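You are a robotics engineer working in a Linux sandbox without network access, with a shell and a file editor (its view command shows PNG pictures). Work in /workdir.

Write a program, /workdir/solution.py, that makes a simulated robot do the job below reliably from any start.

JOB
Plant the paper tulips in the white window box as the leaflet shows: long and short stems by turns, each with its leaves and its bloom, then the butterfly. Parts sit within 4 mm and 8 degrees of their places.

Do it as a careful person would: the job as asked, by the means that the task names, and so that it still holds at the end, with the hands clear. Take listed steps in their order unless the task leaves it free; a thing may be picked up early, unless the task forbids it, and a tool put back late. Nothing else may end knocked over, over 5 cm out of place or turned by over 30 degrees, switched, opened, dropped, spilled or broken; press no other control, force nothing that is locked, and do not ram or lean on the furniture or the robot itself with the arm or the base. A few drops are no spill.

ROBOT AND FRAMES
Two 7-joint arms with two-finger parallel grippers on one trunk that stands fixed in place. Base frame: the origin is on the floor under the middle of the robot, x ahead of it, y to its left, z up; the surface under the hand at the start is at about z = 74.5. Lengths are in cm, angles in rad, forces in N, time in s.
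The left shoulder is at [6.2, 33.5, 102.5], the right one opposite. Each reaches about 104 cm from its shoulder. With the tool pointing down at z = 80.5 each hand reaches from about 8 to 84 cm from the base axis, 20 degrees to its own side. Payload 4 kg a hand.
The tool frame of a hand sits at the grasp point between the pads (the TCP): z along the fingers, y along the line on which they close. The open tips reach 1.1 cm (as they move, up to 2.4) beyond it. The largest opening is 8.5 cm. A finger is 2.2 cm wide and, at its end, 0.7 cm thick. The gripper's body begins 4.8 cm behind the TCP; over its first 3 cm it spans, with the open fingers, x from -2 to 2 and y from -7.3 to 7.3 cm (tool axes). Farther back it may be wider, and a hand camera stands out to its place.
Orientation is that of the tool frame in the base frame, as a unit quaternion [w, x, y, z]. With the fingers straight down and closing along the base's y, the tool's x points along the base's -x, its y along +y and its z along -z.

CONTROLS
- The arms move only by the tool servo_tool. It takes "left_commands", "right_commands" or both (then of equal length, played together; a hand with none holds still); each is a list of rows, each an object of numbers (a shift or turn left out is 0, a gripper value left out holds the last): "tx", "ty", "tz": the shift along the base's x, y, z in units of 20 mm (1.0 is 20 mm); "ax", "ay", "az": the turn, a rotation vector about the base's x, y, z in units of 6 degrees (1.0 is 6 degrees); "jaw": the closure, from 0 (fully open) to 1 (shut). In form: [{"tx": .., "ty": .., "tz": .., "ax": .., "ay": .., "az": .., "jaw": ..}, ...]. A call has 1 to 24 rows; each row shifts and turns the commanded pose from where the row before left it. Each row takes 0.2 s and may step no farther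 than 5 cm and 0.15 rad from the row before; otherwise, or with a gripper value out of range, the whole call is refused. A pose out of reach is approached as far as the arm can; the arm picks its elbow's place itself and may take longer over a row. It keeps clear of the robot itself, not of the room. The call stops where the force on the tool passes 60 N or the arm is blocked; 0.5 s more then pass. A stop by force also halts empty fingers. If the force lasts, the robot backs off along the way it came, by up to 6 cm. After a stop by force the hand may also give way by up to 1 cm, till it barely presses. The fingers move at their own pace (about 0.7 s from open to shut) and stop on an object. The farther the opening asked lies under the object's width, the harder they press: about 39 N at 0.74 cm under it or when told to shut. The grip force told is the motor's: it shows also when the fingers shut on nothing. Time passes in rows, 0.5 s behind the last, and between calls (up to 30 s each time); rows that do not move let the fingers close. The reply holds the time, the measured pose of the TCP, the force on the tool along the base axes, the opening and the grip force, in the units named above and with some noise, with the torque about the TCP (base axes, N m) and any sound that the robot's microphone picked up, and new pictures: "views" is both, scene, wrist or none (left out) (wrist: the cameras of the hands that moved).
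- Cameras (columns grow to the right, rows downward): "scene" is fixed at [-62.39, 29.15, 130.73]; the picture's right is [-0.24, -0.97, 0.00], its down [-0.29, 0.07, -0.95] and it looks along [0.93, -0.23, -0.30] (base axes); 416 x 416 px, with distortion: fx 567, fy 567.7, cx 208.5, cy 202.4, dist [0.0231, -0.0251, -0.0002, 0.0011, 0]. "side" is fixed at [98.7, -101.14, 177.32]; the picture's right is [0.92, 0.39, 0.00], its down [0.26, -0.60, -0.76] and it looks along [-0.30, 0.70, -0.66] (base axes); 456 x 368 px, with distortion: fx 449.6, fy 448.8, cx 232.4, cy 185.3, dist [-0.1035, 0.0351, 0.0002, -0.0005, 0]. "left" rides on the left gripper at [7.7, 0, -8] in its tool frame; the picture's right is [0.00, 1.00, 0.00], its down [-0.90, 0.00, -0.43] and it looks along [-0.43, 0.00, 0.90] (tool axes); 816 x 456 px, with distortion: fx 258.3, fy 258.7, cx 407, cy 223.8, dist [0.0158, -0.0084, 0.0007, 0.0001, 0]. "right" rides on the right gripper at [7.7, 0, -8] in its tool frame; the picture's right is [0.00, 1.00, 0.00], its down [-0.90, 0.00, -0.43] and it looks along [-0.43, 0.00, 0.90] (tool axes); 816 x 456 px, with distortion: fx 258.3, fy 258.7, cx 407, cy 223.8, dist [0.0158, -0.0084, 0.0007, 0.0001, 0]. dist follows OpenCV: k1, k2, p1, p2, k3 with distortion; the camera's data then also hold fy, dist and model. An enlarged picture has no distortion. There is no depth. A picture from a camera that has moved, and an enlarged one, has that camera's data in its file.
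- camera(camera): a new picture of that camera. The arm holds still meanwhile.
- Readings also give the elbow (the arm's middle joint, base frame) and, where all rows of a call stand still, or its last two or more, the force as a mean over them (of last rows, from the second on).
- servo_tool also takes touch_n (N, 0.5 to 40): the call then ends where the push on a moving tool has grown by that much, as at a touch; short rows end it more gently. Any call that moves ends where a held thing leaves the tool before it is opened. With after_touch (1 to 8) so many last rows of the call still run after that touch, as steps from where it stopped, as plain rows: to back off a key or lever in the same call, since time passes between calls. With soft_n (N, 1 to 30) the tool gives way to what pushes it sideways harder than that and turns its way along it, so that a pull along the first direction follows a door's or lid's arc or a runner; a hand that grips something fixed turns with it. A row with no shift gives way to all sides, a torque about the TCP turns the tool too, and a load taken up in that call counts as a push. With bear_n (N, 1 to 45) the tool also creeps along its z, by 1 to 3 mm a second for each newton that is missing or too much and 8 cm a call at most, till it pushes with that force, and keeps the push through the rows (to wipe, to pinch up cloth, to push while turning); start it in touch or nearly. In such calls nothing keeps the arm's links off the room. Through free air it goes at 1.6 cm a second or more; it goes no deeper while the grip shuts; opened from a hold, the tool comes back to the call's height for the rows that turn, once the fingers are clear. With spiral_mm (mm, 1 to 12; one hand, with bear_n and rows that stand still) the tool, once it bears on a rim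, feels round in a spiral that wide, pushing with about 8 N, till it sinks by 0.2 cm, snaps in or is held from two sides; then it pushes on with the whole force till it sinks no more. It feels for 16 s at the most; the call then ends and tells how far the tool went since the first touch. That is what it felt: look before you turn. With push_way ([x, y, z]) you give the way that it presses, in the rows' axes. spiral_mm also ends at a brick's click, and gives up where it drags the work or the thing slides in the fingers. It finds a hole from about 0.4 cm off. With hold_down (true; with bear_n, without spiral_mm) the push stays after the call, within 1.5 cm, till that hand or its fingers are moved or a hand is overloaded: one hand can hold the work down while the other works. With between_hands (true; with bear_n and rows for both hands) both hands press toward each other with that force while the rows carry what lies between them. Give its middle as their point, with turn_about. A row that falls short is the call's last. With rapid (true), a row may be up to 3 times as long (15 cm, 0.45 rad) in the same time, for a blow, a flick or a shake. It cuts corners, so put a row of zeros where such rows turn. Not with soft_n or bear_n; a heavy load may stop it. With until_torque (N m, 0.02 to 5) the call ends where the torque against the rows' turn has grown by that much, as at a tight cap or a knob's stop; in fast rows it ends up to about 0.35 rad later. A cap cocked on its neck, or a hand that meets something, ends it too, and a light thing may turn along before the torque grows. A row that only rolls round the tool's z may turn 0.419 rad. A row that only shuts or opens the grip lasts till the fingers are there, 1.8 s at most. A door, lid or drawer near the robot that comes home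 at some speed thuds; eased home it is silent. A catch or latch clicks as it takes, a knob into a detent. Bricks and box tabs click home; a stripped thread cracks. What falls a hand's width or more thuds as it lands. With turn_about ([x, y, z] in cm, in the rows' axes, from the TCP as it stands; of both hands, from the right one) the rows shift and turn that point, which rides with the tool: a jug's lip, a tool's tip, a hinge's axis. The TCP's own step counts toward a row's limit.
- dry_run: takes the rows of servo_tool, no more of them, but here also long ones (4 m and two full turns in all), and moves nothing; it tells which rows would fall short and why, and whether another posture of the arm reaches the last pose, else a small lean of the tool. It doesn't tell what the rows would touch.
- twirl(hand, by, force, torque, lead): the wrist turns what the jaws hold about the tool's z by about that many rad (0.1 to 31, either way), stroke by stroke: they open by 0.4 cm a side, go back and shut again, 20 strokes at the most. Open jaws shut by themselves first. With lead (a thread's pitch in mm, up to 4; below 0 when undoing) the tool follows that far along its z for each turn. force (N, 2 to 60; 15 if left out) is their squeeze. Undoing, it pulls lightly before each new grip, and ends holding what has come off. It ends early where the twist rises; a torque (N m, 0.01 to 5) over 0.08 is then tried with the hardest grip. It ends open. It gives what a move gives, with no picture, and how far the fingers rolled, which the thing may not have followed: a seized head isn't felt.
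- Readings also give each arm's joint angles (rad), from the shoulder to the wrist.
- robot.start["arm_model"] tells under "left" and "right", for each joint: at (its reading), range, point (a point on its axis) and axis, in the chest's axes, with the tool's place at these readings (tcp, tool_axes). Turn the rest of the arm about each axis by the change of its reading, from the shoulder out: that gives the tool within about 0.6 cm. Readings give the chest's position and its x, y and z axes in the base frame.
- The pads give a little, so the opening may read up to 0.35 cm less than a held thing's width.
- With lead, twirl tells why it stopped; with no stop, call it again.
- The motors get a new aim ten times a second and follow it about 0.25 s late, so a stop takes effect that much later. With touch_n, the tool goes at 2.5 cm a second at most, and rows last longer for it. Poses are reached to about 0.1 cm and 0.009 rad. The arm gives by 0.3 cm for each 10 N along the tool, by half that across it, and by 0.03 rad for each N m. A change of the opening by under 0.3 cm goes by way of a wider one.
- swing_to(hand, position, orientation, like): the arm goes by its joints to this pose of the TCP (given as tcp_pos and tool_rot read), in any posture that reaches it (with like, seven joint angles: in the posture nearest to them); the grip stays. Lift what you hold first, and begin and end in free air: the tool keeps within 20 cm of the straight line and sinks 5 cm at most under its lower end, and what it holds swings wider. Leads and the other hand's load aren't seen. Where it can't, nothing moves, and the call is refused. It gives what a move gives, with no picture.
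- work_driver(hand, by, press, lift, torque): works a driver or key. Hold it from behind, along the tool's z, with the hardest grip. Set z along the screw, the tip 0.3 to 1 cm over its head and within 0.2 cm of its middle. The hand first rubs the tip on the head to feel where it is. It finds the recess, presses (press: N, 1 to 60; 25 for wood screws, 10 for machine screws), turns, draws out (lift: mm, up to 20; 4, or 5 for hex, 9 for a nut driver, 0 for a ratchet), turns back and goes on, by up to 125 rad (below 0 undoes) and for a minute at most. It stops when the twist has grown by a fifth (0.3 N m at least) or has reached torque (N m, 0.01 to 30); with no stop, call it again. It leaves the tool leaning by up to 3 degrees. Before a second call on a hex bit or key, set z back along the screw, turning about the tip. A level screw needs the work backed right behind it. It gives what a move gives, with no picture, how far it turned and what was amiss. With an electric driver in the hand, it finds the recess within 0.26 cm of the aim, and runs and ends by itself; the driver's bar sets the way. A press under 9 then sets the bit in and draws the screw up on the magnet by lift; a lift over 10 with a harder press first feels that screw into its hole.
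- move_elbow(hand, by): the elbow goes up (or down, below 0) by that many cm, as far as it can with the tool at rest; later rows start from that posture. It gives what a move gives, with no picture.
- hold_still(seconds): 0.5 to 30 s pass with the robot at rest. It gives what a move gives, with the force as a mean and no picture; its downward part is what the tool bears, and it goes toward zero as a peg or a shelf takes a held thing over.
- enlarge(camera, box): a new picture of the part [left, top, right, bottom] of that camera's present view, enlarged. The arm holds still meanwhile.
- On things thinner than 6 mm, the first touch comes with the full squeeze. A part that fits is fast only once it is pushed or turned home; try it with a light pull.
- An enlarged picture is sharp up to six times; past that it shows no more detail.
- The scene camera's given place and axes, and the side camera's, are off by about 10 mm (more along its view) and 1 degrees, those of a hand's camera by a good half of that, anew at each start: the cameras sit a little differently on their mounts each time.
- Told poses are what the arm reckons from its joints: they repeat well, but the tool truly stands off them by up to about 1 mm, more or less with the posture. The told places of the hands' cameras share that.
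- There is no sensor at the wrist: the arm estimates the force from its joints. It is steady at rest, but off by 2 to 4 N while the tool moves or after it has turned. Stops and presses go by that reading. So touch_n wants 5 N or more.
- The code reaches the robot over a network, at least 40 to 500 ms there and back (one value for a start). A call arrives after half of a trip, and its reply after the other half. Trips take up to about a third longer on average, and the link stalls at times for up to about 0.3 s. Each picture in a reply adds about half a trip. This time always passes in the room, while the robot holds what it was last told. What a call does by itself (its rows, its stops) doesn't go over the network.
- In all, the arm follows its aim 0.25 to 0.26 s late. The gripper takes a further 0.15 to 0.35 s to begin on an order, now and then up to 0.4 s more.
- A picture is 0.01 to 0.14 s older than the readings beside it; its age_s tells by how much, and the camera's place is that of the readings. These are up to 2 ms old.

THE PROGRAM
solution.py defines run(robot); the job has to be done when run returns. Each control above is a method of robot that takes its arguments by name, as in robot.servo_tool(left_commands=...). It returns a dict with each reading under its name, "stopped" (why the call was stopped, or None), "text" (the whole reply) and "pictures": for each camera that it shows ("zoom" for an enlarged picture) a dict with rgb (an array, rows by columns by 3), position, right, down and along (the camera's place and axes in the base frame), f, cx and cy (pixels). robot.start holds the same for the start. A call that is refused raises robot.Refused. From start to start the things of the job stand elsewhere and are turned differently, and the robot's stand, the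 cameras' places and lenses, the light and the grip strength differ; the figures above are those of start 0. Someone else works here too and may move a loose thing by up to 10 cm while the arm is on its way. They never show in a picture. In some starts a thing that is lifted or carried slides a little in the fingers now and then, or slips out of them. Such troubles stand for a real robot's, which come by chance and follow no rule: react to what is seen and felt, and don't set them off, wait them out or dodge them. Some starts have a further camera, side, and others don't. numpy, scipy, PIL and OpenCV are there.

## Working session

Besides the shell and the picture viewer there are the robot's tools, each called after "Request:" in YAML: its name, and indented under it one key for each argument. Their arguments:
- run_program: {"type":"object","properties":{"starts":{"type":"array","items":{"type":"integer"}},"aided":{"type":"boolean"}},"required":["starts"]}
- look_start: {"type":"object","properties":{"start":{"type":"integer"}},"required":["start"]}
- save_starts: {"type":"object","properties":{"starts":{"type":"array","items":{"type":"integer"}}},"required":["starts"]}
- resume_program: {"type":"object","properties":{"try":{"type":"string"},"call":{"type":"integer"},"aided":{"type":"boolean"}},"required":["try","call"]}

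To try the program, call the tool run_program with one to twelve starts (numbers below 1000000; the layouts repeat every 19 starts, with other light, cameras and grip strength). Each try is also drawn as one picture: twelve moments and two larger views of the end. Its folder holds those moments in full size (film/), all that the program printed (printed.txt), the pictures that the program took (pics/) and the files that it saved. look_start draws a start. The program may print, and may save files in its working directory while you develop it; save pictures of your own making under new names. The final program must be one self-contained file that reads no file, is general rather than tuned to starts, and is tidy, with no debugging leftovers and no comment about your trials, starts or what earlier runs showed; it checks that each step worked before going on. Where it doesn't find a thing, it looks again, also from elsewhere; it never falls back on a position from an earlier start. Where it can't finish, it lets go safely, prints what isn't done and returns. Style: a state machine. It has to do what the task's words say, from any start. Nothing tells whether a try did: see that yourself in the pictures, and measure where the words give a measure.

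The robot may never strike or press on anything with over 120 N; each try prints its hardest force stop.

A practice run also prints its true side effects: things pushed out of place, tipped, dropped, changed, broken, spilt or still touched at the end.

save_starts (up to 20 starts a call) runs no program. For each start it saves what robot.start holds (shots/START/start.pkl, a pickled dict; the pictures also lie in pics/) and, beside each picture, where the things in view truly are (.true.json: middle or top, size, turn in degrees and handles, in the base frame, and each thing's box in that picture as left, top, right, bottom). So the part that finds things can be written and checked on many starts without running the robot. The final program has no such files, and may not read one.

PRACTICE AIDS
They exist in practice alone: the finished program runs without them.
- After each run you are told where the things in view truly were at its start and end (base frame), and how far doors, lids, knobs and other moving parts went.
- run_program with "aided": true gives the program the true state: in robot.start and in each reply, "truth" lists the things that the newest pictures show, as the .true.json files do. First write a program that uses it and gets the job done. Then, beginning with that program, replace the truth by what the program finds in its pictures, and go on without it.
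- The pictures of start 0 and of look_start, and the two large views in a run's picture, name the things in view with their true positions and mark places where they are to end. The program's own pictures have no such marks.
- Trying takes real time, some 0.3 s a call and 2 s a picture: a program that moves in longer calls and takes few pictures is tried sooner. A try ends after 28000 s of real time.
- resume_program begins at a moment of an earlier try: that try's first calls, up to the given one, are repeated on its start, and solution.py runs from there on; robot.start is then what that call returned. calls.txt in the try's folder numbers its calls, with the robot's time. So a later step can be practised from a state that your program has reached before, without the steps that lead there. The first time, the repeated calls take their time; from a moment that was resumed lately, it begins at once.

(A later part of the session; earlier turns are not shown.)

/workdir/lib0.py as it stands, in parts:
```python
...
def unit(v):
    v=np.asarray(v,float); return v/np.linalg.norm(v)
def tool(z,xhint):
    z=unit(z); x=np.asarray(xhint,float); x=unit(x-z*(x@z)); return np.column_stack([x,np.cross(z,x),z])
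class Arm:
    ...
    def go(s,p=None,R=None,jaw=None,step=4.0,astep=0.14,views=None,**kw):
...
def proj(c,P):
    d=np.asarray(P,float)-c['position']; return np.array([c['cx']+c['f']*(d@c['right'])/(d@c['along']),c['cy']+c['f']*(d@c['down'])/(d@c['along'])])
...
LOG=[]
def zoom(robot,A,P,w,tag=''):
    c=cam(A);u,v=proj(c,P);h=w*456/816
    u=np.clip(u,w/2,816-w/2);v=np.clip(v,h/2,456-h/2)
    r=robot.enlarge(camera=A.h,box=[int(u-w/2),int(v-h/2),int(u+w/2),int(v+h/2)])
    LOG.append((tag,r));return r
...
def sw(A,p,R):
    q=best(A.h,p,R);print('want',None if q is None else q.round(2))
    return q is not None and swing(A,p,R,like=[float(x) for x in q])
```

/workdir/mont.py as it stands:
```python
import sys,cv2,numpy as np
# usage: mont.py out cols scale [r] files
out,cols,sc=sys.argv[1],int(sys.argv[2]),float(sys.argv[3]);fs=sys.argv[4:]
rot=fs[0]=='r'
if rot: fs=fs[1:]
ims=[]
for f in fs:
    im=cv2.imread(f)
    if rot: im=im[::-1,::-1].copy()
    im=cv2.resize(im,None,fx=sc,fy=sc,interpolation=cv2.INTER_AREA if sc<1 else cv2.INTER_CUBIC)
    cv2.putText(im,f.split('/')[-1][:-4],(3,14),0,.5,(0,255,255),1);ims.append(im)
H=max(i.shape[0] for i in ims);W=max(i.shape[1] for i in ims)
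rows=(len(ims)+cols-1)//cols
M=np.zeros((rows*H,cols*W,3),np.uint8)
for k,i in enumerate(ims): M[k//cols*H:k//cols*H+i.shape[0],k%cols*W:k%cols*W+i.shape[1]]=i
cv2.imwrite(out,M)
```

View /workdir/tmp/a.png

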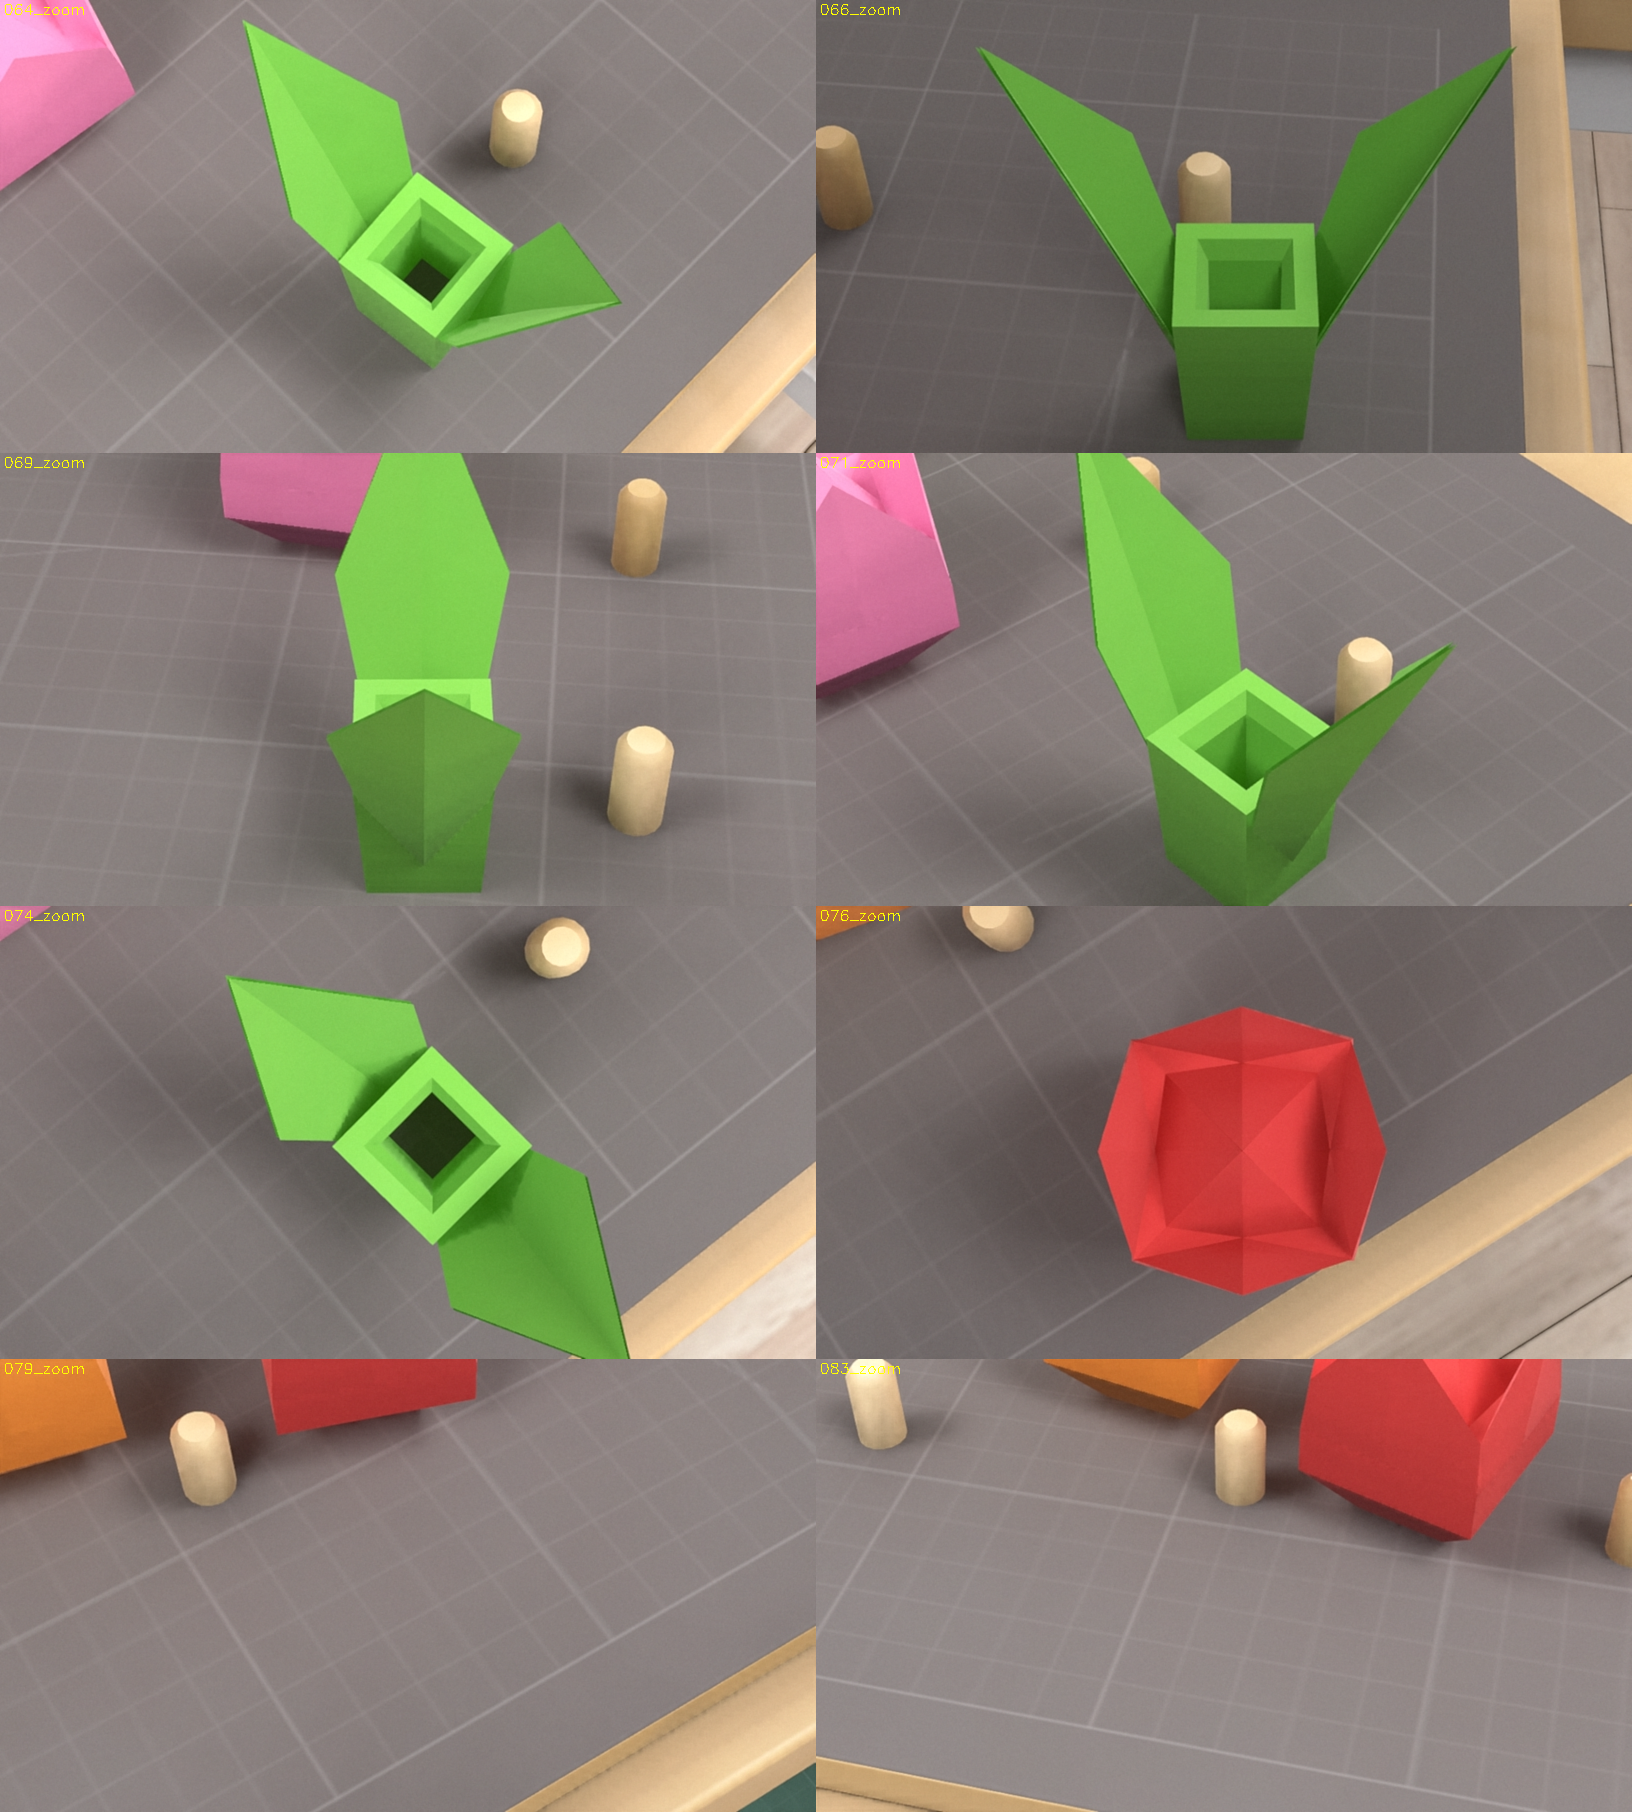

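View /workdir/tmp/b.png

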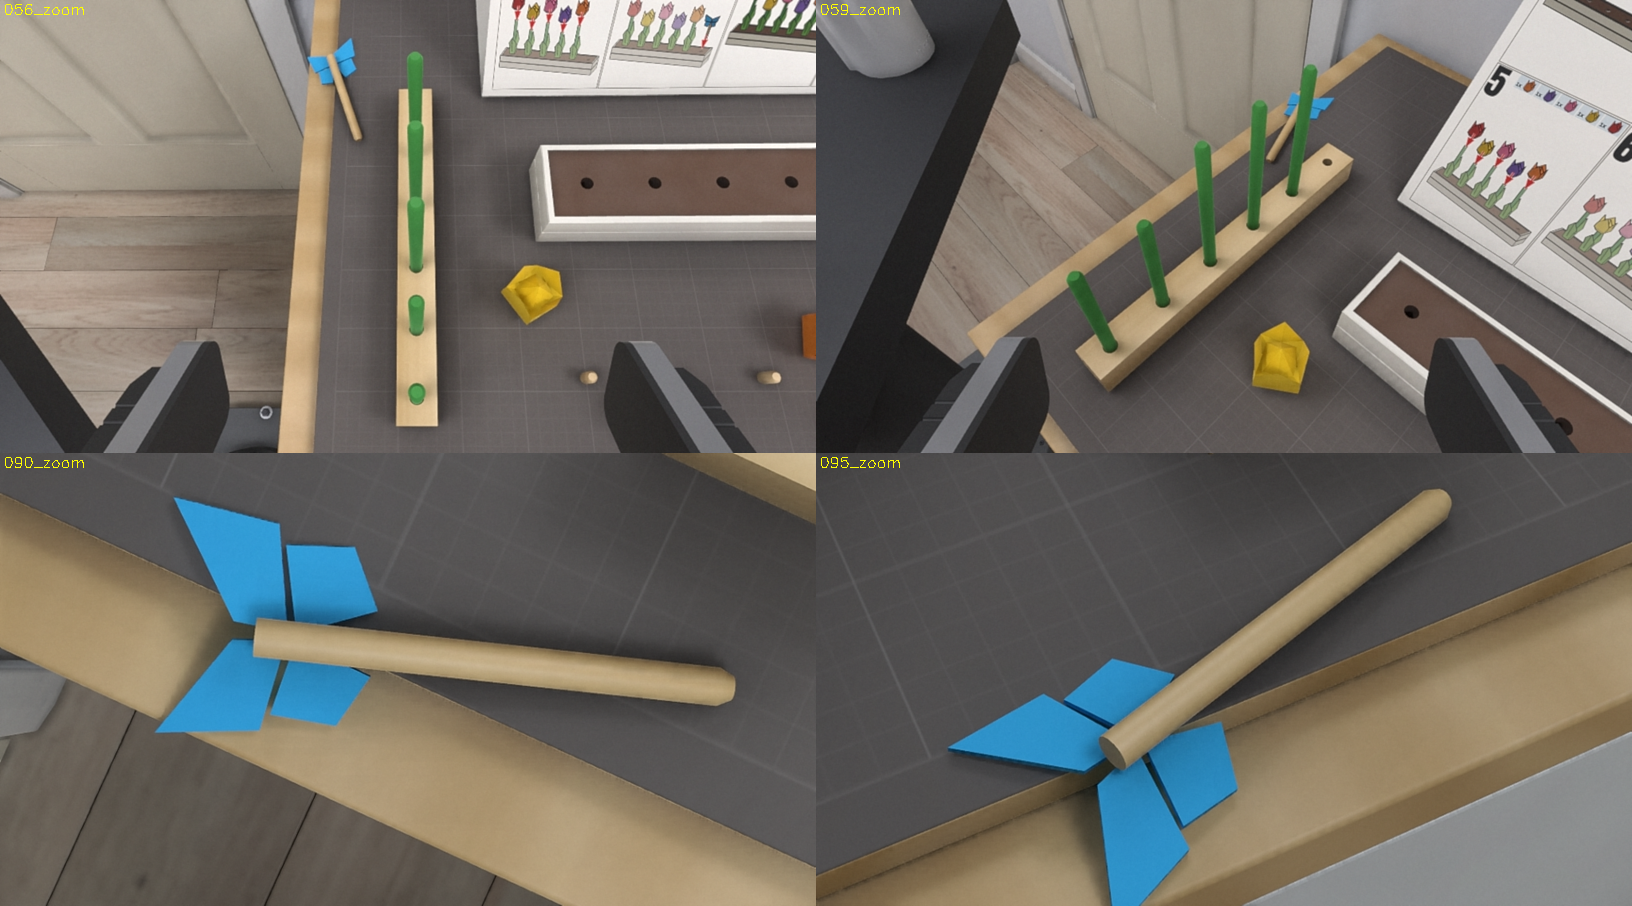

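```bash
cd /workdir; cat > tmp/cal2.py <<'E'
import sys;sys.path.insert(0,'/workdir')
from lib0 import *
import json
from scipy.optimize import least_squares
np.set_printoptions(precision=3,suppress=True,linewidth=170)
L=pickle.load(open('runs/005_start9/log.pkl','rb'))+pickle.load(open('runs/006_start9/log.pkl','rb'))
H0=np.array([np.array([70.3,-14.9,79.9])+o*np.array([.718,-.696,0]) for o in (-13.75,-8.25,-2.75,2.75,8.25,13.95)])
obs=[]
for k,(t,r) in enumerate(L):
    if t not in('box','sheet','rack'): continue
    c=r['pictures']['zoom']
    g=c['rgb'].astype(np.float32).sum(2)/3
    bg=cv2.medianBlur(g.astype(np.uint8),41).astype(np.float32)
    m=(g<0.62*bg).astype(np.uint8)
    n,lab,st,ce=cv2.connectedComponentsWithStats(m)
    for j in range(6):
        uv=proj(c,H0[j])
        d=np.linalg.norm(ce-uv,axis=1)+1000*((st[:,4]<20)|(st[:,4]>500));i=d.argmin()
        if d[i]<14: obs.append((k,j,ce[i],c,st[i,4]))
def res(x):
    dp,dr,H=x[:3],x[3:6],x[6:24].reshape(6,3);o=[]
    for k,j,uv,c,a in obs:
        Rc=np.column_stack([c['right'],c['down'],c['along']]);p=c['position']+Rc@dp;Rc=Rc@Rot.from_rotvec(dr).as_matrix()
        d=Rc.T@(H[j]-p);o+=list((np.array([c['cx'],c['cy']])+x[25:27]+x[24]*c['f']*d[:2]/d[2]-uv))
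    return np.r_[o,dp/.5*.3,dr/.01*.3,(x[24]-1)*W,x[25:27]*W]
for W in (1e4,.1):
  x0=np.r_[np.zeros(6),H0.ravel(),1,0,0]
  s=least_squares(res,x0,loss='soft_l1');print(s.x[:3],np.degrees(s.x[3:6]),s.x[24:]);H=s.x[6:24].reshape(6,3);print(H,np.linalg.norm(np.diff(H,axis=0),axis=1),np.degrees(np.arctan2(*(H[5]-H[0])[1::-1])))
  F=s.fun[:2*len(obs)].reshape(-1,2)
  for k in sorted({o[0] for o in obs}):
    i=[n for n,o in enumerate(obs) if o[0]==k];print(k,len(i),np.median(F[i],0).round(1),F[i].std(0).round(1),end=' | ')
  print()
  if W>1: np.save('tmp/cal9.npy',s.x[:6])
E
python3 tmp/cal2.py; cat runs/006*/pics/064_zoom.json
```

```text
[-0.046 -0.107  0.44 ] [ 0.183 -0.617  0.105] [ 1. -0. -0.]
[[ 60.707  -5.176  79.918]
 [ 64.588  -9.075  79.937]
 [ 68.476 -12.964  79.921]
 [ 72.374 -16.858  79.935]
 [ 76.268 -20.748  79.942]
 [ 80.301 -24.781  79.949]] [5.502 5.5   5.509 5.504 5.704] -45.01564908201179
6 6 [-0.2 -0.2] [0.1 0.1] | 8 5 [-0.4 -0.5] [0.  0.1] | 10 6 [-0.1 -0.2] [0.1 0.1] | 12 6 [1.  0.1] [0.1 0.1] | 14 5 [-0.5 -0.3] [0.1 0.1] | 16 6 [-0.  -0.1] [0.1 0.1] | 18 5 [ 0.1 -0.3] [0.1 0. ] | 31 6 [-0.3  0.1] [0.1 0.1] | 32 6 [-0.1  0.3] [0.1 0.1] | 33 6 [0.4 0.1] [0.1 0.1] | 34 6 [0.2 0.2] [0.1 0.1] | 35 6 [0.5 0.3] [0.1 0.1] | 36 6 [-0.3  0.3] [0.1 0.6] | 37 6 [-0.2  0.2] [0.1 0.1] | 38 6 [-0.3 -0.2] [0.1 0.1] | 40 6 [-0. -0.] [0.  0.1] | 41 6 [ 0.2 -0.2] [0.1 0.1] | 42 6 [-0.1  0. ] [0.1 0.1] | 43 3 [-0.2  0.4] [0.2 0.1] | 44 2 [11.8 -0.5] [11.7  0.1] | 45 2 [-0.1  0.3] [0.1 0. ] | 
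[-0.058 -0.104  0.386] [ 0.29  -0.62   0.101] [ 1.002 -0.223 -0.952]
[[ 60.704  -5.18   79.92 ]
 [ 64.586  -9.078  79.937]
 [ 68.474 -12.965  79.919]
 [ 72.371 -16.858  79.932]
 [ 76.265 -20.748  79.939]
 [ 80.298 -24.781  79.948]] [5.501 5.498 5.509 5.504 5.704] -45.010973976895166
6 6 [-0.2 -0.2] [0.1 0.1] | 8 5 [-0.4 -0.4] [0.  0.2] | 10 6 [-0.1 -0.1] [0.1 0.1] | 12 6 [1.  0.2] [0.1 0. ] | 14 5 [-0.4 -0.3] [0.1 0.1] | 16 6 [-0. -0.] [0.1 0.1] | 18 5 [ 0.1 -0.2] [0.1 0. ] | 31 6 [-0.3  0. ] [0.  0.1] | 32 6 [-0.1  0.3] [0.1 0.1] | 33 6 [0.4 0.1] [0.1 0.1] | 34 6 [0.2 0.1] [0.1 0.1] | 35 6 [0.5 0.3] [0.1 0.1] | 36 6 [-0.3  0.3] [0.1 0.6] | 37 6 [-0.2  0.2] [0.1 0.1] | 38 6 [-0.4 -0.2] [0.1 0.1] | 40 6 [-0.1  0. ] [0.1 0.1] | 41 6 [ 0.3 -0.2] [0.1 0.1] | 42 6 [-0.1 -0. ] [0.1 0.1] | 43 3 [-0.1  0.4] [0.2 0.1] | 44 2 [12.  -0.4] [11.8  0. ] | 45 2 [-0.1  0.3] [0.1 0. ] | 
{"position": [66.07, -44.63, 102.42], "right": [0.0042, -1.0, -0.0016], "down": [-0.9417, -0.0035, -0.3363], "along": [0.3362, 0.003, -0.9417], "f": 1501.3, "cx": 407.9, "cy": 231.0, "age_s": 0.031}
```

```bash
cd /workdir; cat > tri.py <<'E'
import sys;sys.path.insert(0,'/workdir')
from lib0 import *
import json,glob
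np.set_printoptions(precision=2,suppress=True,linewidth=170)
CAL=np.load('/workdir/tmp/cal9.npy')
def C(run,n,cal=CAL):
    f=glob.glob(f'/workdir/runs/{run:03d}_*/pics/{n:03d}_*.json');f=[x for x in f if 'true' not in x][0];c=json.load(open(f))
    Rc=np.column_stack([c['right'],c['down'],c['along']]);c['p']=np.array(c['position'])+Rc@cal[:3];c['R']=Rc@Rot.from_rotvec(cal[3:6]).as_matrix();c['file']=f[:-4]+'png';return c
def ray(c,u,v): return unit(c['R']@[(u-c['cx'])/c['f'],(v-c['cy'])/c['f'],1])
def tri(*obs):
    A=np.zeros((3,3));b=np.zeros(3)
    for c,u,v in obs:
        d=ray(c,u,v);M=np.eye(3)-np.outer(d,d);A+=M;b+=M@c['p']
    P=np.linalg.solve(A,b);return P,max(np.linalg.norm(np.cross(P-c['p'],ray(c,u,v))) for c,u,v in obs)
def onz(c,u,v,z):
    d=ray(c,u,v);return c['p']+d*(z-c['p'][2])/d[2]
def onplane(c,u,v,P,n):
    d=ray(c,u,v);return c['p']+d*((P-c['p'])@n)/(d@n)
E
cat > tmp/t1.py <<'E'
import sys;sys.path.insert(0,'/workdir')
from tri import *
a,b,c,d,e=[C(6,n) for n in (64,66,69,71,74)]
O=np.array([74.5,-44.5,75.4]);R=Rot.from_euler('z',141,degrees=True).as_matrix()
def s(n,*o): P,er=tri(*o);print(n,R.T@(P-O),round(er,2))
s('tipA',(a,244,21),(b,163,48),(e,227,70))
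s('tipB',(a,621,302),(b,699,47),(c,424,236),(d,637,193))
s('Aw1',(a,397,101),(b,315,133),(e,413,98),(c,509,122),(d,413,110))
s('Aw2',(a,292,218),(e,279,234),(c,335,122),(d,281,193))
s('Bw1',(a,560,222),(b,545,133),(e,586,270),(c,521,284))
s('Bw2',(e,454,402),(c,326,284),(d,451,319))
s('t1',(a,417,172),(b,360,223.5),(e,432,141),(c,491,227),(d,430,216))
s('t2',(a,513,244),(b,498,223.5),(e,531,240))
s('t3',(a,436,337),(b,503,326),(e,432,338),(d,430,361))
s('t4',(a,339,261),(b,356.5,326),(e,333,240),(c,355,227),(d,329,284))
s('b',(a,433,368),(b,486,439),(c,367,439))
s('root',(c,424,413),(d,479,407))
for uv in ((355,345),(493,345)): print(R.T@(onplane(c,*uv,O+R@[0,1,0],R[:,1])-O))
for uv in ((432,172),(499,240),(432,307),(365,240)): print('cham',R.T@(onz(e,*uv,78.2)-O))
for uv in ((432,187),(476,230),(432,273),(389,230)): print('low',R.T@(onz(e,*uv,75.7)-O))
# pegs
P,er=tri((a,518,105),(b,388,164),(c,644,287),(d,549,197),(e,561,41));print('peg',P,er)
# static things in the kit frame
K=np.array([60.707,-5.176,75.4]);RK=Rot.from_euler('z',-45,degrees=True).as_matrix()
def k(n,*o): P,er=tri(*o);print(n,RK.T@(P-K),round(er,2))
a,b,c,d,e=[C(6,n) for n in (49,51,54,56,59)]
k('sheet TL',(a,209,66),(b,136,174),(c,159,346))
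k('sheet TR',(a,620,66),(b,465,35))
k('sheet BL',(a,262,297),(b,303,426),(c,369,416),(d,482,96),(e,582,199))
k('sheet BR',(a,566,298),(b,525,230),(c,490,154))
k('box far L',(a,269,344),(c,438,416),(d,539,144),(e,582,254))
k('box far R',(a,556,346),(b,563,252),(c,535,184))
k('box near R',(a,565,411),(b,610,279),(c,581,201))
k('box near L',(a,260,408),(c,493,444),(d,545,223),(e,523,313))
k('rack far L',(d,399,89),(e,514,143))
k('rack far R',(d,432,89),(e,538,158),(a,225,295))
k('rack near L',(d,396,426),(e,259,351))
k('rack near R',(d,437,426),(e,289,384))
k('rack hole',(a,203,309),(e,511,162))
k('stem top',(d,415,56),(e,494,68))
for n,c_,uv,z in (('mat FL',a,(196,183),75.4),('mat FR',a,(606,184),75.4),('tab FL',a,(186,173),74.5),('tab FR',a,(646,173),74.5),('mat NL',e,(169,331),75.4),('tab NL',e,(152,334),74.5),('mat NR',c,(719,160),75.4),('tab NR',c,(730,155),74.5),
   ('peg',c,(518,128),77.2),('peg',c,(558,142),77.2),('peg',c,(639,172),77.2),('peg',c,(646,261),77.2),('peg',d,(591,378),77.2),('peg',d,(776,378),77.2)):
    print(n,RK.T@(onz(c_,*uv,z)-K))
print('peg',RK.T@(P-K))
E
python3 tmp/t1.py
```

```text
tipA [-0.02 -3.38  7.02] 0.02
tipB [-0.02  3.45  7.01] 0.06
Aw1 [-1.33 -1.62  4.42] 0.03
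Aw2 [ 1.28 -1.62  4.44] 0.02
Bw1 [-1.33  1.72  4.45] 0.03
Bw2 [1.26 1.73 4.44] 0.03
t1 [-1.07 -1.    2.83] 0.03
t2 [-1.06  1.08  2.86] 0.02
t3 [1.01 1.08 2.84] 0.02
t4 [ 1.01 -1.    2.84] 0.03
b [0.86 0.92 0.04] 0.02
root [-0.05  1.06  0.86] 0.01
[0.96 1.   2.4 ]
[-1.06  1.    2.39]
cham [-0.74 -0.65  2.8 ]
cham [-0.72  0.76  2.8 ]
cham [0.68 0.76 2.8 ]
cham [ 0.68 -0.64  2.8 ]
low [-0.48 -0.39  0.3 ]
low [-0.48  0.63  0.3 ]
low [0.53 0.61 0.3 ]
low [ 0.52 -0.39  0.3 ]
peg [ 77.64 -46.2   77.24] 0.04889253069391082
sheet TL [-7.5  26.27 26.52] 0.06
sheet TR [34.72 26.32 26.39] 0.14
sheet BL [-7.41 11.05  0.69] 0.16
sheet BR [34.83 11.27  0.16] 0.12
box far L [-3.55  3.45  4.7 ] 0.23
box far R [30.77  3.38  4.32] 0.27
box near R [30.79 -3.55  4.36] 0.1
box near L [-3.58 -3.57  4.38] 0.18
rack far L [-15.46  10.8    2.51] 0.05
rack far R [-12.31  10.89   2.18] 0.53
rack near L [-15.49 -18.56   2.72] 0.01
rack near R [-12.45 -18.5    1.74] 0.07
rack hole [-13.96   8.49   2.76] 0.05
stem top [-13.99   3.45  16.  ] 0.04
mat FL [-21.99  30.8    0.  ]
mat FR [44.69 30.89  0.  ]
tab FL [-24.81  33.52  -0.9 ]
tab FR [52.33 33.83 -0.9 ]
mat NL [-23.34 -22.54   0.  ]
tab NL [-24.7  -23.71  -0.9 ]
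mat NR [ 49.56 -21.95   0.  ]
tab NR [ 52.02 -23.82  -0.9 ]
peg [40.27  8.87  1.8 ]
peg [40.52  2.3   1.8 ]
peg [ 40.73 -10.52   1.8 ]
peg [ 27.3  -15.04   1.8 ]
peg [ -0.61 -15.14   1.8 ]
peg [ 13.41 -15.15   1.8 ]
peg [ 40.98 -17.04   1.84]
```

```bash
cd /workdir; cat >> lib0.py <<'E'
def G(az,t):
    az,t=np.radians([az,t]);h=np.array([np.cos(az),np.sin(az),0]);Z=np.array([0,0,1.])
    return tool(h*np.sin(t)-Z*np.cos(t),h*np.cos(t)+Z*np.sin(t))
def J(w): return float(np.clip(1-w/8.52,0,1))
def info(A,tag=''):
    r=A.rep;h=A.h;print(tag,r['time'],np.round(A.p,2),'F',r[h+'_wrist_force'],'w',r[h+'_grip_width'],r[h+'_gripper_force'],r['stopped'],[l for l in r['text'].split('\n') if not l.startswith(('left','right','chest','time','truth'))][:3])
def truth(robot,name,near):
    r=robot.camera(camera='scene');r2=robot.camera(camera='right')
    T=[t for x in (r,r2) for t in (x['truth']['things'] if isinstance(x['truth'],dict) else x['truth']) if name in t['name']]
    t=min(T,key=lambda t:np.linalg.norm(np.array(t['centre'])-near));print('   TRUTH',t['name'],t['centre'],t['yaw'],t['tilt'],t['foot_top_z']);return t
Z=np.array([0,0,1.])
E
cat lib0.py > solution.py; cat >> solution.py <<'E'
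def run(robot):
    A=Arm(robot,'right');B=Arm(robot,'left');B.go([35,45,110])
    H=np.array([60.707,-5.176,79.9])
    S=np.array([46.14,0.18,88.4]);R=G(20,15)
    sw(A,S+Z*12,R);A.go(jaw=J(3));A.go(S);info(A);A.go(jaw=1);info(A,'closed');off=A.p-S
    A.go(A.p+Z*8);info(A,'lift');zoom(robot,A,A.p-Z*5,260,'held')
    A.go(H+Z*14.5+off);A.go(H+Z*13.5+off,R);zoom(robot,A,H,140,'held')
    for k in range(12):
        A.go(H+Z*(13-.4*k)+off,R,step=.4);info(A,f'depth {.4*k:.1f}')
        if A.rep['right_wrist_force'][2]>25:break
    A.go(jaw=J(3));A.go(A.p+Z*10);truth(robot,'long',H)
    # leaf
    L=np.array([74.5,-44.5,75.4])
    for t in (30,45,60):
        R=G(51,t);P=L+Z*2.0-R[:,2]*.9
        if t==30: sw(A,P+Z*20,R)
        A.go(P+Z*10,R,jaw=J(5));A.go(P,step=2);info(A,f'leaf {t}');A.go(jaw=J(2.3));A.go(jaw=J(1.5));A.go();info(A,'closed');zoom(robot,A,L+Z*3,260,'leaf')
        robot.enlarge(camera='side',box=[300,130,380,200])
        if t<60: A.go(jaw=J(5));A.go(P+Z*10);truth(robot,'leaf',L)
    off=A.p-L
    A.go(A.p+Z*22);R=G(45,60);off=Rot.from_euler('z',-6,degrees=True).apply(off)
    A.go([62,-12,98],R);A.go(H+Z*14+off,R);info(A);print(A.rep['right_joint angles']);zoom(robot,A,H+Z*13,200,'thread')
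    for k in range(8):
        A.go(H+Z*(13-.6*k)+off,R,step=.4);info(A,f'leaf z {13-.6*k:.1f}')
        if A.rep['right_wrist_force'][2]>25:break
    A.go(jaw=J(4));info(A);A.go(A.p-R[:,2]*6);truth(robot,'leaf',H)
    # bloom
    P=np.array([64.9,-26.7,75.4]);R=G(32,25)
    A.go(A.p+Z*5);sw(A,P+Z*25,R);A.go(jaw=J(6));A.go(P+Z*2.5-R[:,2]*.8);A.go(jaw=J(3.8));A.go(jaw=J(2.8));A.go();info(A,'bloom');zoom(robot,A,P+Z*2.5,260,'bloom')
    off=Rot.from_euler('z',13,degrees=True).apply(A.p-P);R=G(45,25)
    A.go(A.p+Z*22);A.go(H+Z*15+off,R);zoom(robot,A,H+Z*13,260,'bloom')
    for k in range(14):
        A.go(H+Z*(13-.3*k)+off,R,step=.4);info(A,f'bloom z {13-.3*k:.1f}')
        if A.rep['right_wrist_force'][2]>25:break
    A.go(jaw=J(6));A.go(A.p+Z*8);truth(robot,'orange',H)
    pickle.dump(LOG,open('log.pkl','wb'))
E
```

```text
(no output)
```

Request:
run_program:
  starts: [9]
  aided: true

```text
start 9: the program ran to its end; ended at 144 s after 101 calls; force stops 0; side effects: none; picture: runs/007_start9/film.png
truly, at the start (base frame, cm): long paper stem middle [46.1, 0.2, 83.4], turned -45.0 degrees; paper leaf pair middle [74.5, -44.5, 78.9], turned 141.0 degrees; red paper tulip middle [61.8, -34.8, 77.9], turned -77.0 degrees; short paper stem middle [39.1, -6.9, 81.9], turned -45.0 degrees; paper leaf pair middle [93.4, -50.5, 74.5], turned 133.0 degrees; yellow paper tulip middle [51.2, -7.9, 77.9], turned -10.0 degrees; long paper stem middle [49.7, 3.7, 83.4], turned -45.0 degrees; paper leaf pair middle [83.4, -34.6, 78.9], turned -141.0 degrees; pink paper tulip middle [78.4, -36.7, 77.9], turned -141.0 degrees; short paper stem middle [42.6, -3.4, 81.9], turned -45.0 degrees; paper leaf pair middle [94.6, -38.3, 78.9], turned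 -129.0 degrees; purple paper tulip middle [51.3, -21.6, 77.9], turned 148.0 degrees; long paper stem middle [53.2, 7.2, 83.4], turned -45.0 degrees; paper leaf pair middle [102.1, -31.7, 78.9], turned 92.0 degrees; orange paper tulip middle [64.9, -26.7, 77.9], turned 122.0 degrees; blue butterfly pick middle [54.3, 18.5, 75.6], turned 153.0 degrees
truly, at the end (base frame, cm): long paper stem middle [60.7, -5.1, 84.4], turned -33.0 degrees; paper leaf pair middle [60.6, -5.1, 83.4], turned 132.0 degrees; red paper tulip middle [61.8, -34.8, 77.9], turned -77.0 degrees; short paper stem middle [39.1, -6.9, 81.9], turned -45.0 degrees; paper leaf pair middle [93.4, -50.5, 74.5], turned 133.0 degrees; yellow paper tulip middle [51.2, -7.9, 77.9], turned -10.0 degrees; long paper stem middle [49.7, 3.7, 83.4], turned -45.0 degrees; paper leaf pair middle [83.4, -34.6, 78.9], turned -141.0 degrees; pink paper tulip middle [78.4, -36.7, 77.9], turned -140.0 degrees; short paper stem middle [42.6, -3.4, 81.9], turned -45.0 degrees; paper leaf pair middle [94.6, -38.3, 78.9], turned -129.0 degrees; purple paper tulip middle [51.3, -21.6, 77.9], turned 148.0 degrees; long paper stem middle [53.2, 7.3, 83.4], turned -45.0 degrees; paper leaf pair middle [102.1, -31.7, 78.9], turned 93.0 degrees; orange paper tulip middle [60.7, -5.0, 92.9], turned 135.0 degrees; blue butterfly pick middle [54.3, 18.5, 75.6], turned 153.0 degrees
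TRUTH paper leaf pair [74.8, -44.4, 78.9] 139.0 0 [75.4, 82.4]
leaf 60 73.8 [ 74.01 -45.28  77.99] F [-4.0, -2.7, 0.3] w 4.99 0.2 None []
closed 77.7 [ 73.97 -45.19  77.78] F [-1.4, -2.0, -2.9] w 2.33 27.7 None []
 85.4 [60.06 -5.76 96.31] F [-2.1, -0.3, -3.8] w 2.33 27.0 None []
[-0.579, 1.216, -1.531, 2.086, -0.874, -0.707, 1.897]
leaf z 13.0 87.4 [60.08 -5.89 95.22] F [-2.1, -1.2, -3.5] w 2.33 26.9 None []
leaf z 12.4 88.6 [60.12 -5.79 94.79] F [-2.3, -1.1, -1.7] w 2.33 27.1 None []
leaf z 11.8 89.8 [60.06 -5.82 94.35] F [-2.9, -2.6, 2.9] w 2.23 23.8 None []
leaf z 11.2 91.8 [60.1  -5.82 93.75] F [-3.3, -2.4, 7.3] w 2.01 20.3 None []
leaf z 10.6 93.2 [60.12 -5.73 93.41] F [-4.3, -2.9, 14.9] w 1.95 18.2 None []
leaf z 10.0 94.6 [60.2  -5.88 92.36] F [-3.5, -3.3, 16.6] w 1.95 18.0 None []
leaf z 9.4 95.8 [60.01 -5.87 91.03] F [-5.1, -3.7, 6.1] w 1.83 13.1 None []
leaf z 8.8 96.8 [60.12 -5.79 91.01] F [-3.9, -2.8, 5.5] w 1.83 12.5 None []
 99.4 [60.07 -5.8  91.05] F [-1.9, 0.0, -2.6] w 4.03 0.1 None ['heard: thud']
   TRUTH paper leaf pair [60.7, -5.0, 83.4] 132.0 0 [79.9, 86.9]
want [-0.13  0.46 -0.17  1.49 -0.2   0.82  0.65]
swing None 108.0 [0.   0.03 0.06] [-0.134, 0.471, -0.18, 1.485, -0.192, 0.827, 0.654] [24.68, -36.11, 140.01]
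bloom 115.7 [ 64.58 -26.91  78.62] F [-1.3, 1.3, -3.3] w 3.63 31.2 None []
bloom z 13.0 123.0 [60.46 -5.54 96.06] F [-1.4, 1.4, -4.9] w 3.63 31.6 None []
bloom z 12.7 124.0 [60.43 -5.41 95.93] F [-1.4, 1.7, -3.5] w 3.63 31.7 None []
bloom z 12.4 125.3 [60.53 -5.51 95.48] F [-1.0, 1.6, -3.3] w 3.63 31.4 None []
bloom z 12.1 126.4 [60.35 -5.42 95.24] F [-1.1, 1.0, -2.5] w 3.63 32.0 None []
bloom z 11.8 127.4 [60.42 -5.42 94.89] F [-2.3, 1.6, -3.2] w 3.63 31.1 None []
bloom z 11.5 128.4 [60.48 -5.5  94.57] F [-0.9, 1.6, -3.6] w 3.63 31.5 None []
bloom z 11.2 129.4 [60.46 -5.4  94.41] F [-1.0, 1.3, -5.2] w 3.63 31.2 None []
bloom z 10.9 130.6 [60.38 -5.45 93.93] F [-2.6, 1.4, -3.3] w 3.63 31.2 None []
bloom z 10.6 131.6 [60.52 -5.49 93.77] F [-1.8, 2.5, -3.6] w 3.63 31.4 None []
bloom z 10.3 132.7 [60.42 -5.44 93.58] F [-1.2, 2.6, -1.2] w 3.63 31.1 None []
bloom z 10.0 133.9 [60.51 -5.35 93.59] F [-2.2, 0.3, 4.1] w 3.63 31.5 None []
bloom z 9.7 135.2 [60.66 -5.38 93.54] F [-0.6, 1.3, 13.4] w 3.63 31.9 None []
bloom z 9.4 136.8 [60.76 -5.33 93.49] F [-1.5, 1.3, 24.2] w 3.63 31.7 None []
bloom z 9.1 138.6 [60.35 -5.43 92.1 ] F [-0.4, 0.7, 21.0] w 3.47 27.3 None []
   TRUTH orange paper tulip [60.7, -5.0, 92.9] 135.0 0 [90.4, 95.4]
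```

```bash
cd /workdir; cd runs/007*/pics; cut -c1-230 ../printed.txt; ls *.png | tr '\n' ' '; python3 /workdir/mont.py /workdir/tmp/a.png 3 .7 $(ls *_zoom.png)
```

```text
want [ 0.61  0.38 -0.2   1.57  0.22  0.97 -0.54]
swing None 9.4 [ 0.    0.   -0.04] [0.59, 0.386, -0.229, 1.562, 0.239, 0.976, -0.553] [19.38, -24.69, 141.5]
 12.7 [46.14  0.18 88.49] F [-0.7, 1.5, -4.1] w 3.04 0.1 None []
closed 14.3 [46.07  0.18 88.44] F [-0.7, 2.4, -5.5] w 0.99 40.5 None []
lift 15.6 [46.13  0.22 96.52] F [-1.8, 2.7, -4.4] w 0.99 40.5 None []
depth 0.0 20.6 [60.72 -5.13 92.96] F [-1.4, 2.9, -3.8] w 0.99 41.0 None []
depth 0.4 21.8 [60.59 -5.17 92.58] F [-0.4, 3.5, -5.7] w 0.99 41.0 None []
depth 0.8 23.0 [60.64 -5.09 92.12] F [-0.4, 3.4, -4.6] w 0.99 40.5 None []
depth 1.2 24.1 [60.7  -5.24 91.78] F [0.1, 4.9, -3.7] w 0.99 41.3 None []
depth 1.6 25.3 [60.64 -5.18 91.34] F [0.8, 3.5, -3.4] w 0.99 40.7 None []
depth 2.0 26.6 [60.56 -5.18 90.86] F [1.0, 2.5, -4.2] w 0.99 40.8 None []
depth 2.4 27.6 [60.62 -5.23 90.56] F [-0.8, 2.3, -5.5] w 0.99 41.0 None []
depth 2.8 28.8 [60.64 -5.16 90.15] F [-1.3, 2.9, -4.4] w 0.99 40.3 None []
depth 3.2 30.0 [60.65 -5.15 89.74] F [-2.0, 2.8, -4.0] w 0.99 40.6 None []
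depth 3.6 31.3 [60.62 -5.14 89.44] F [-2.4, 1.8, -2.2] w 0.99 41.4 None []
depth 4.0 32.5 [60.65 -5.16 89.44] F [-4.0, 1.7, 5.7] w 0.99 40.5 None []
depth 4.4 33.9 [60.75 -5.11 89.42] F [-7.0, 0.6, 16.9] w 0.99 40.8 None []
   TRUTH long paper stem [60.6, -5.1, 84.4] -44.0 0 [76.4, 92.4]
want [-0.43  0.87 -0.11  0.85 -0.43  1.28  1.35]
swing None 44.4 [ 0.   -0.01 -0.01] [-0.44, 0.874, -0.136, 0.85, -0.407, 1.271, 1.339] [34.91, -47.19, 129.58]
leaf 30 48.0 [ 74.26 -44.86  78.58] F [-4.4, 0.5, 1.2] w 5.05 0.0 None []
closed 52.1 [ 74.27 -44.84  78.51] F [-1.9, 0.1, 0.9] w 2.45 32.2 None []
   TRUTH paper leaf pair [74.6, -44.5, 78.9] 140.0 0 [75.4, 82.4]
leaf 45 60.8 [ 74.15 -45.09  78.23] F [-2.5, -1.7, 0.4] w 4.99 0.0 None []
closed 65.5 [ 74.18 -44.95  78.18] F [-1.1, 0.3, -1.6] w 2.45 36.6 None []
   TRUTH paper leaf pair [74.8, -44.4, 78.9] 139.0 0 [75.4, 82.4]
leaf 60 73.8 [ 74.01 -45.28  77.99] F [-4.0, -2.7, 0.3] w 4.99 0.2 None []
closed 77.7 [ 73.97 -45.19  77.78] F [-1.4, -2.0, -2.9] w 2.33 27.7 None []
 85.4 [60.06 -5.76 96.31] F [-2.1, -0.3, -3.8] w 2.33 27.0 None []
[-0.579, 1.216, -1.531, 2.086, -0.874, -0.707, 1.897]
leaf z 13.0 87.4 [60.08 -5.89 95.22] F [-2.1, -1.2, -3.5] w 2.33 26.9 None []
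leaf z 12.4 88.6 [60.12 -5.79 94.79] F [-2.3, -1.1, -1.7] w 2.33 27.1 None []
leaf z 11.8 89.8 [60.06 -5.82 94.35] F [-2.9, -2.6, 2.9] w 2.23 23.8 None []
leaf z 11.2 91.8 [60.1  -5.82 93.75] F [-3.3, -2.4, 7.3] w 2.01 20.3 None []
leaf z 10.6 93.2 [60.12 -5.73 93.41] F [-4.3, -2.9, 14.9] w 1.95 18.2 None []
leaf z 10.0 94.6 [60.2  -5.88 92.36] F [-3.5, -3.3, 16.6] w 1.95 18.0 None []
leaf z 9.4 95.8 [60.01 -5.87 91.03] F [-5.1, -3.7, 6.1] w 1.83 13.1 None []
leaf z 8.8 96.8 [60.12 -5.79 91.01] F [-3.9, -2.8, 5.5] w 1.83 12.5 None []
 99.4 [60.07 -5.8  91.05] F [-1.9, 0.0, -2.6] w 4.03 0.1 None ['heard: thud']
   TRUTH paper leaf pair [60.7, -5.0, 83.4] 132.0 0 [79.9, 86.9]
want [-0.13  0.46 -0.17  1.49 -0.2   0.82  0.65]
swing None 108.0 [0.   0.03 0.06] [-0.134, 0.471, -0.18, 1.485, -0.192, 0.827, 0.654] [24.68, -36.11, 140.01]
bloom 115.7 [ 64.58 -26.91  78.62] F [-1.3, 1.3, -3.3] w 3.63 31.2 None []
bloom z 13.0 123.0 [60.46 -5.54 96.06] F [-1.4, 1.4, -4.9] w 3.63 31.6 None []
bloom z 12.7 124.0 [60.43 -5.41 95.93] F [-1.4, 1.7, -3.5] w 3.63 31.7 None []
bloom z 12.4 125.3 [60.53 -5.51 95.48] F [-1.0, 1.6, -3.3] w 3.63 31.4 None []
bloom z 12.1 126.4 [60.35 -5.42 95.24] F [-1.1, 1.0, -2.5] w 3.63 32.0 None []
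bloom z 11.8 127.4 [60.42 -5.42 94.89] F [-2.3, 1.6, -3.2] w 3.63 31.1 None []
bloom z 11.5 128.4 [60.48 -5.5  94.57] F [-0.9, 1.6, -3.6] w 3.63 31.5 None []
bloom z 11.2 129.4 [60.46 -5.4  94.41] F [-1.0, 1.3, -5.2] w 3.63 31.2 None []
bloom z 10.9 130.6 [60.38 -5.45 93.93] F [-2.6, 1.4, -3.3] w 3.63 31.2 None []
bloom z 10.6 131.6 [60.52 -5.49 93.77] F [-1.8, 2.5, -3.6] w 3.63 31.4 None []
bloom z 10.3 132.7 [60.42 -5.44 93.58] F [-1.2, 2.6, -1.2] w 3.63 31.1 None []
bloom z 10.0 133.9 [60.51 -5.35 93.59] F [-2.2, 0.3, 4.1] w 3.63 31.5 None []
bloom z 9.7 135.2 [60.66 -5.38 93.54] F [-0.6, 1.3, 13.4] w 3.63 31.9 None []
bloom z 9.4 136.8 [60.76 -5.33 93.49] F [-1.5, 1.3, 24.2] w 3.63 31.7 None []
bloom z 9.1 138.6 [60.35 -5.43 92.1 ] F [-0.4, 0.7, 21.0] w 3.47 27.3 None []
   TRUTH orange paper tulip [60.7, -5.0, 92.9] 135.0 0 [90.4, 95.4]
000_left.png 000_right.png 000_scene.png 000_side.png 009_zoom.png 012_zoom.png 030_scene.png 031_right.png 040_zoom.png 041_zoom.png 045_scene.png 046_right.png 053_zoom.png 054_zoom.png 058_scene.png 059_right.png 066_zoom.png 067_zoom.png 072_zoom.png 086_scene.png 087_right.png 097_zoom.png 100_zoom.png 121_scene.png 122_right.png 
```

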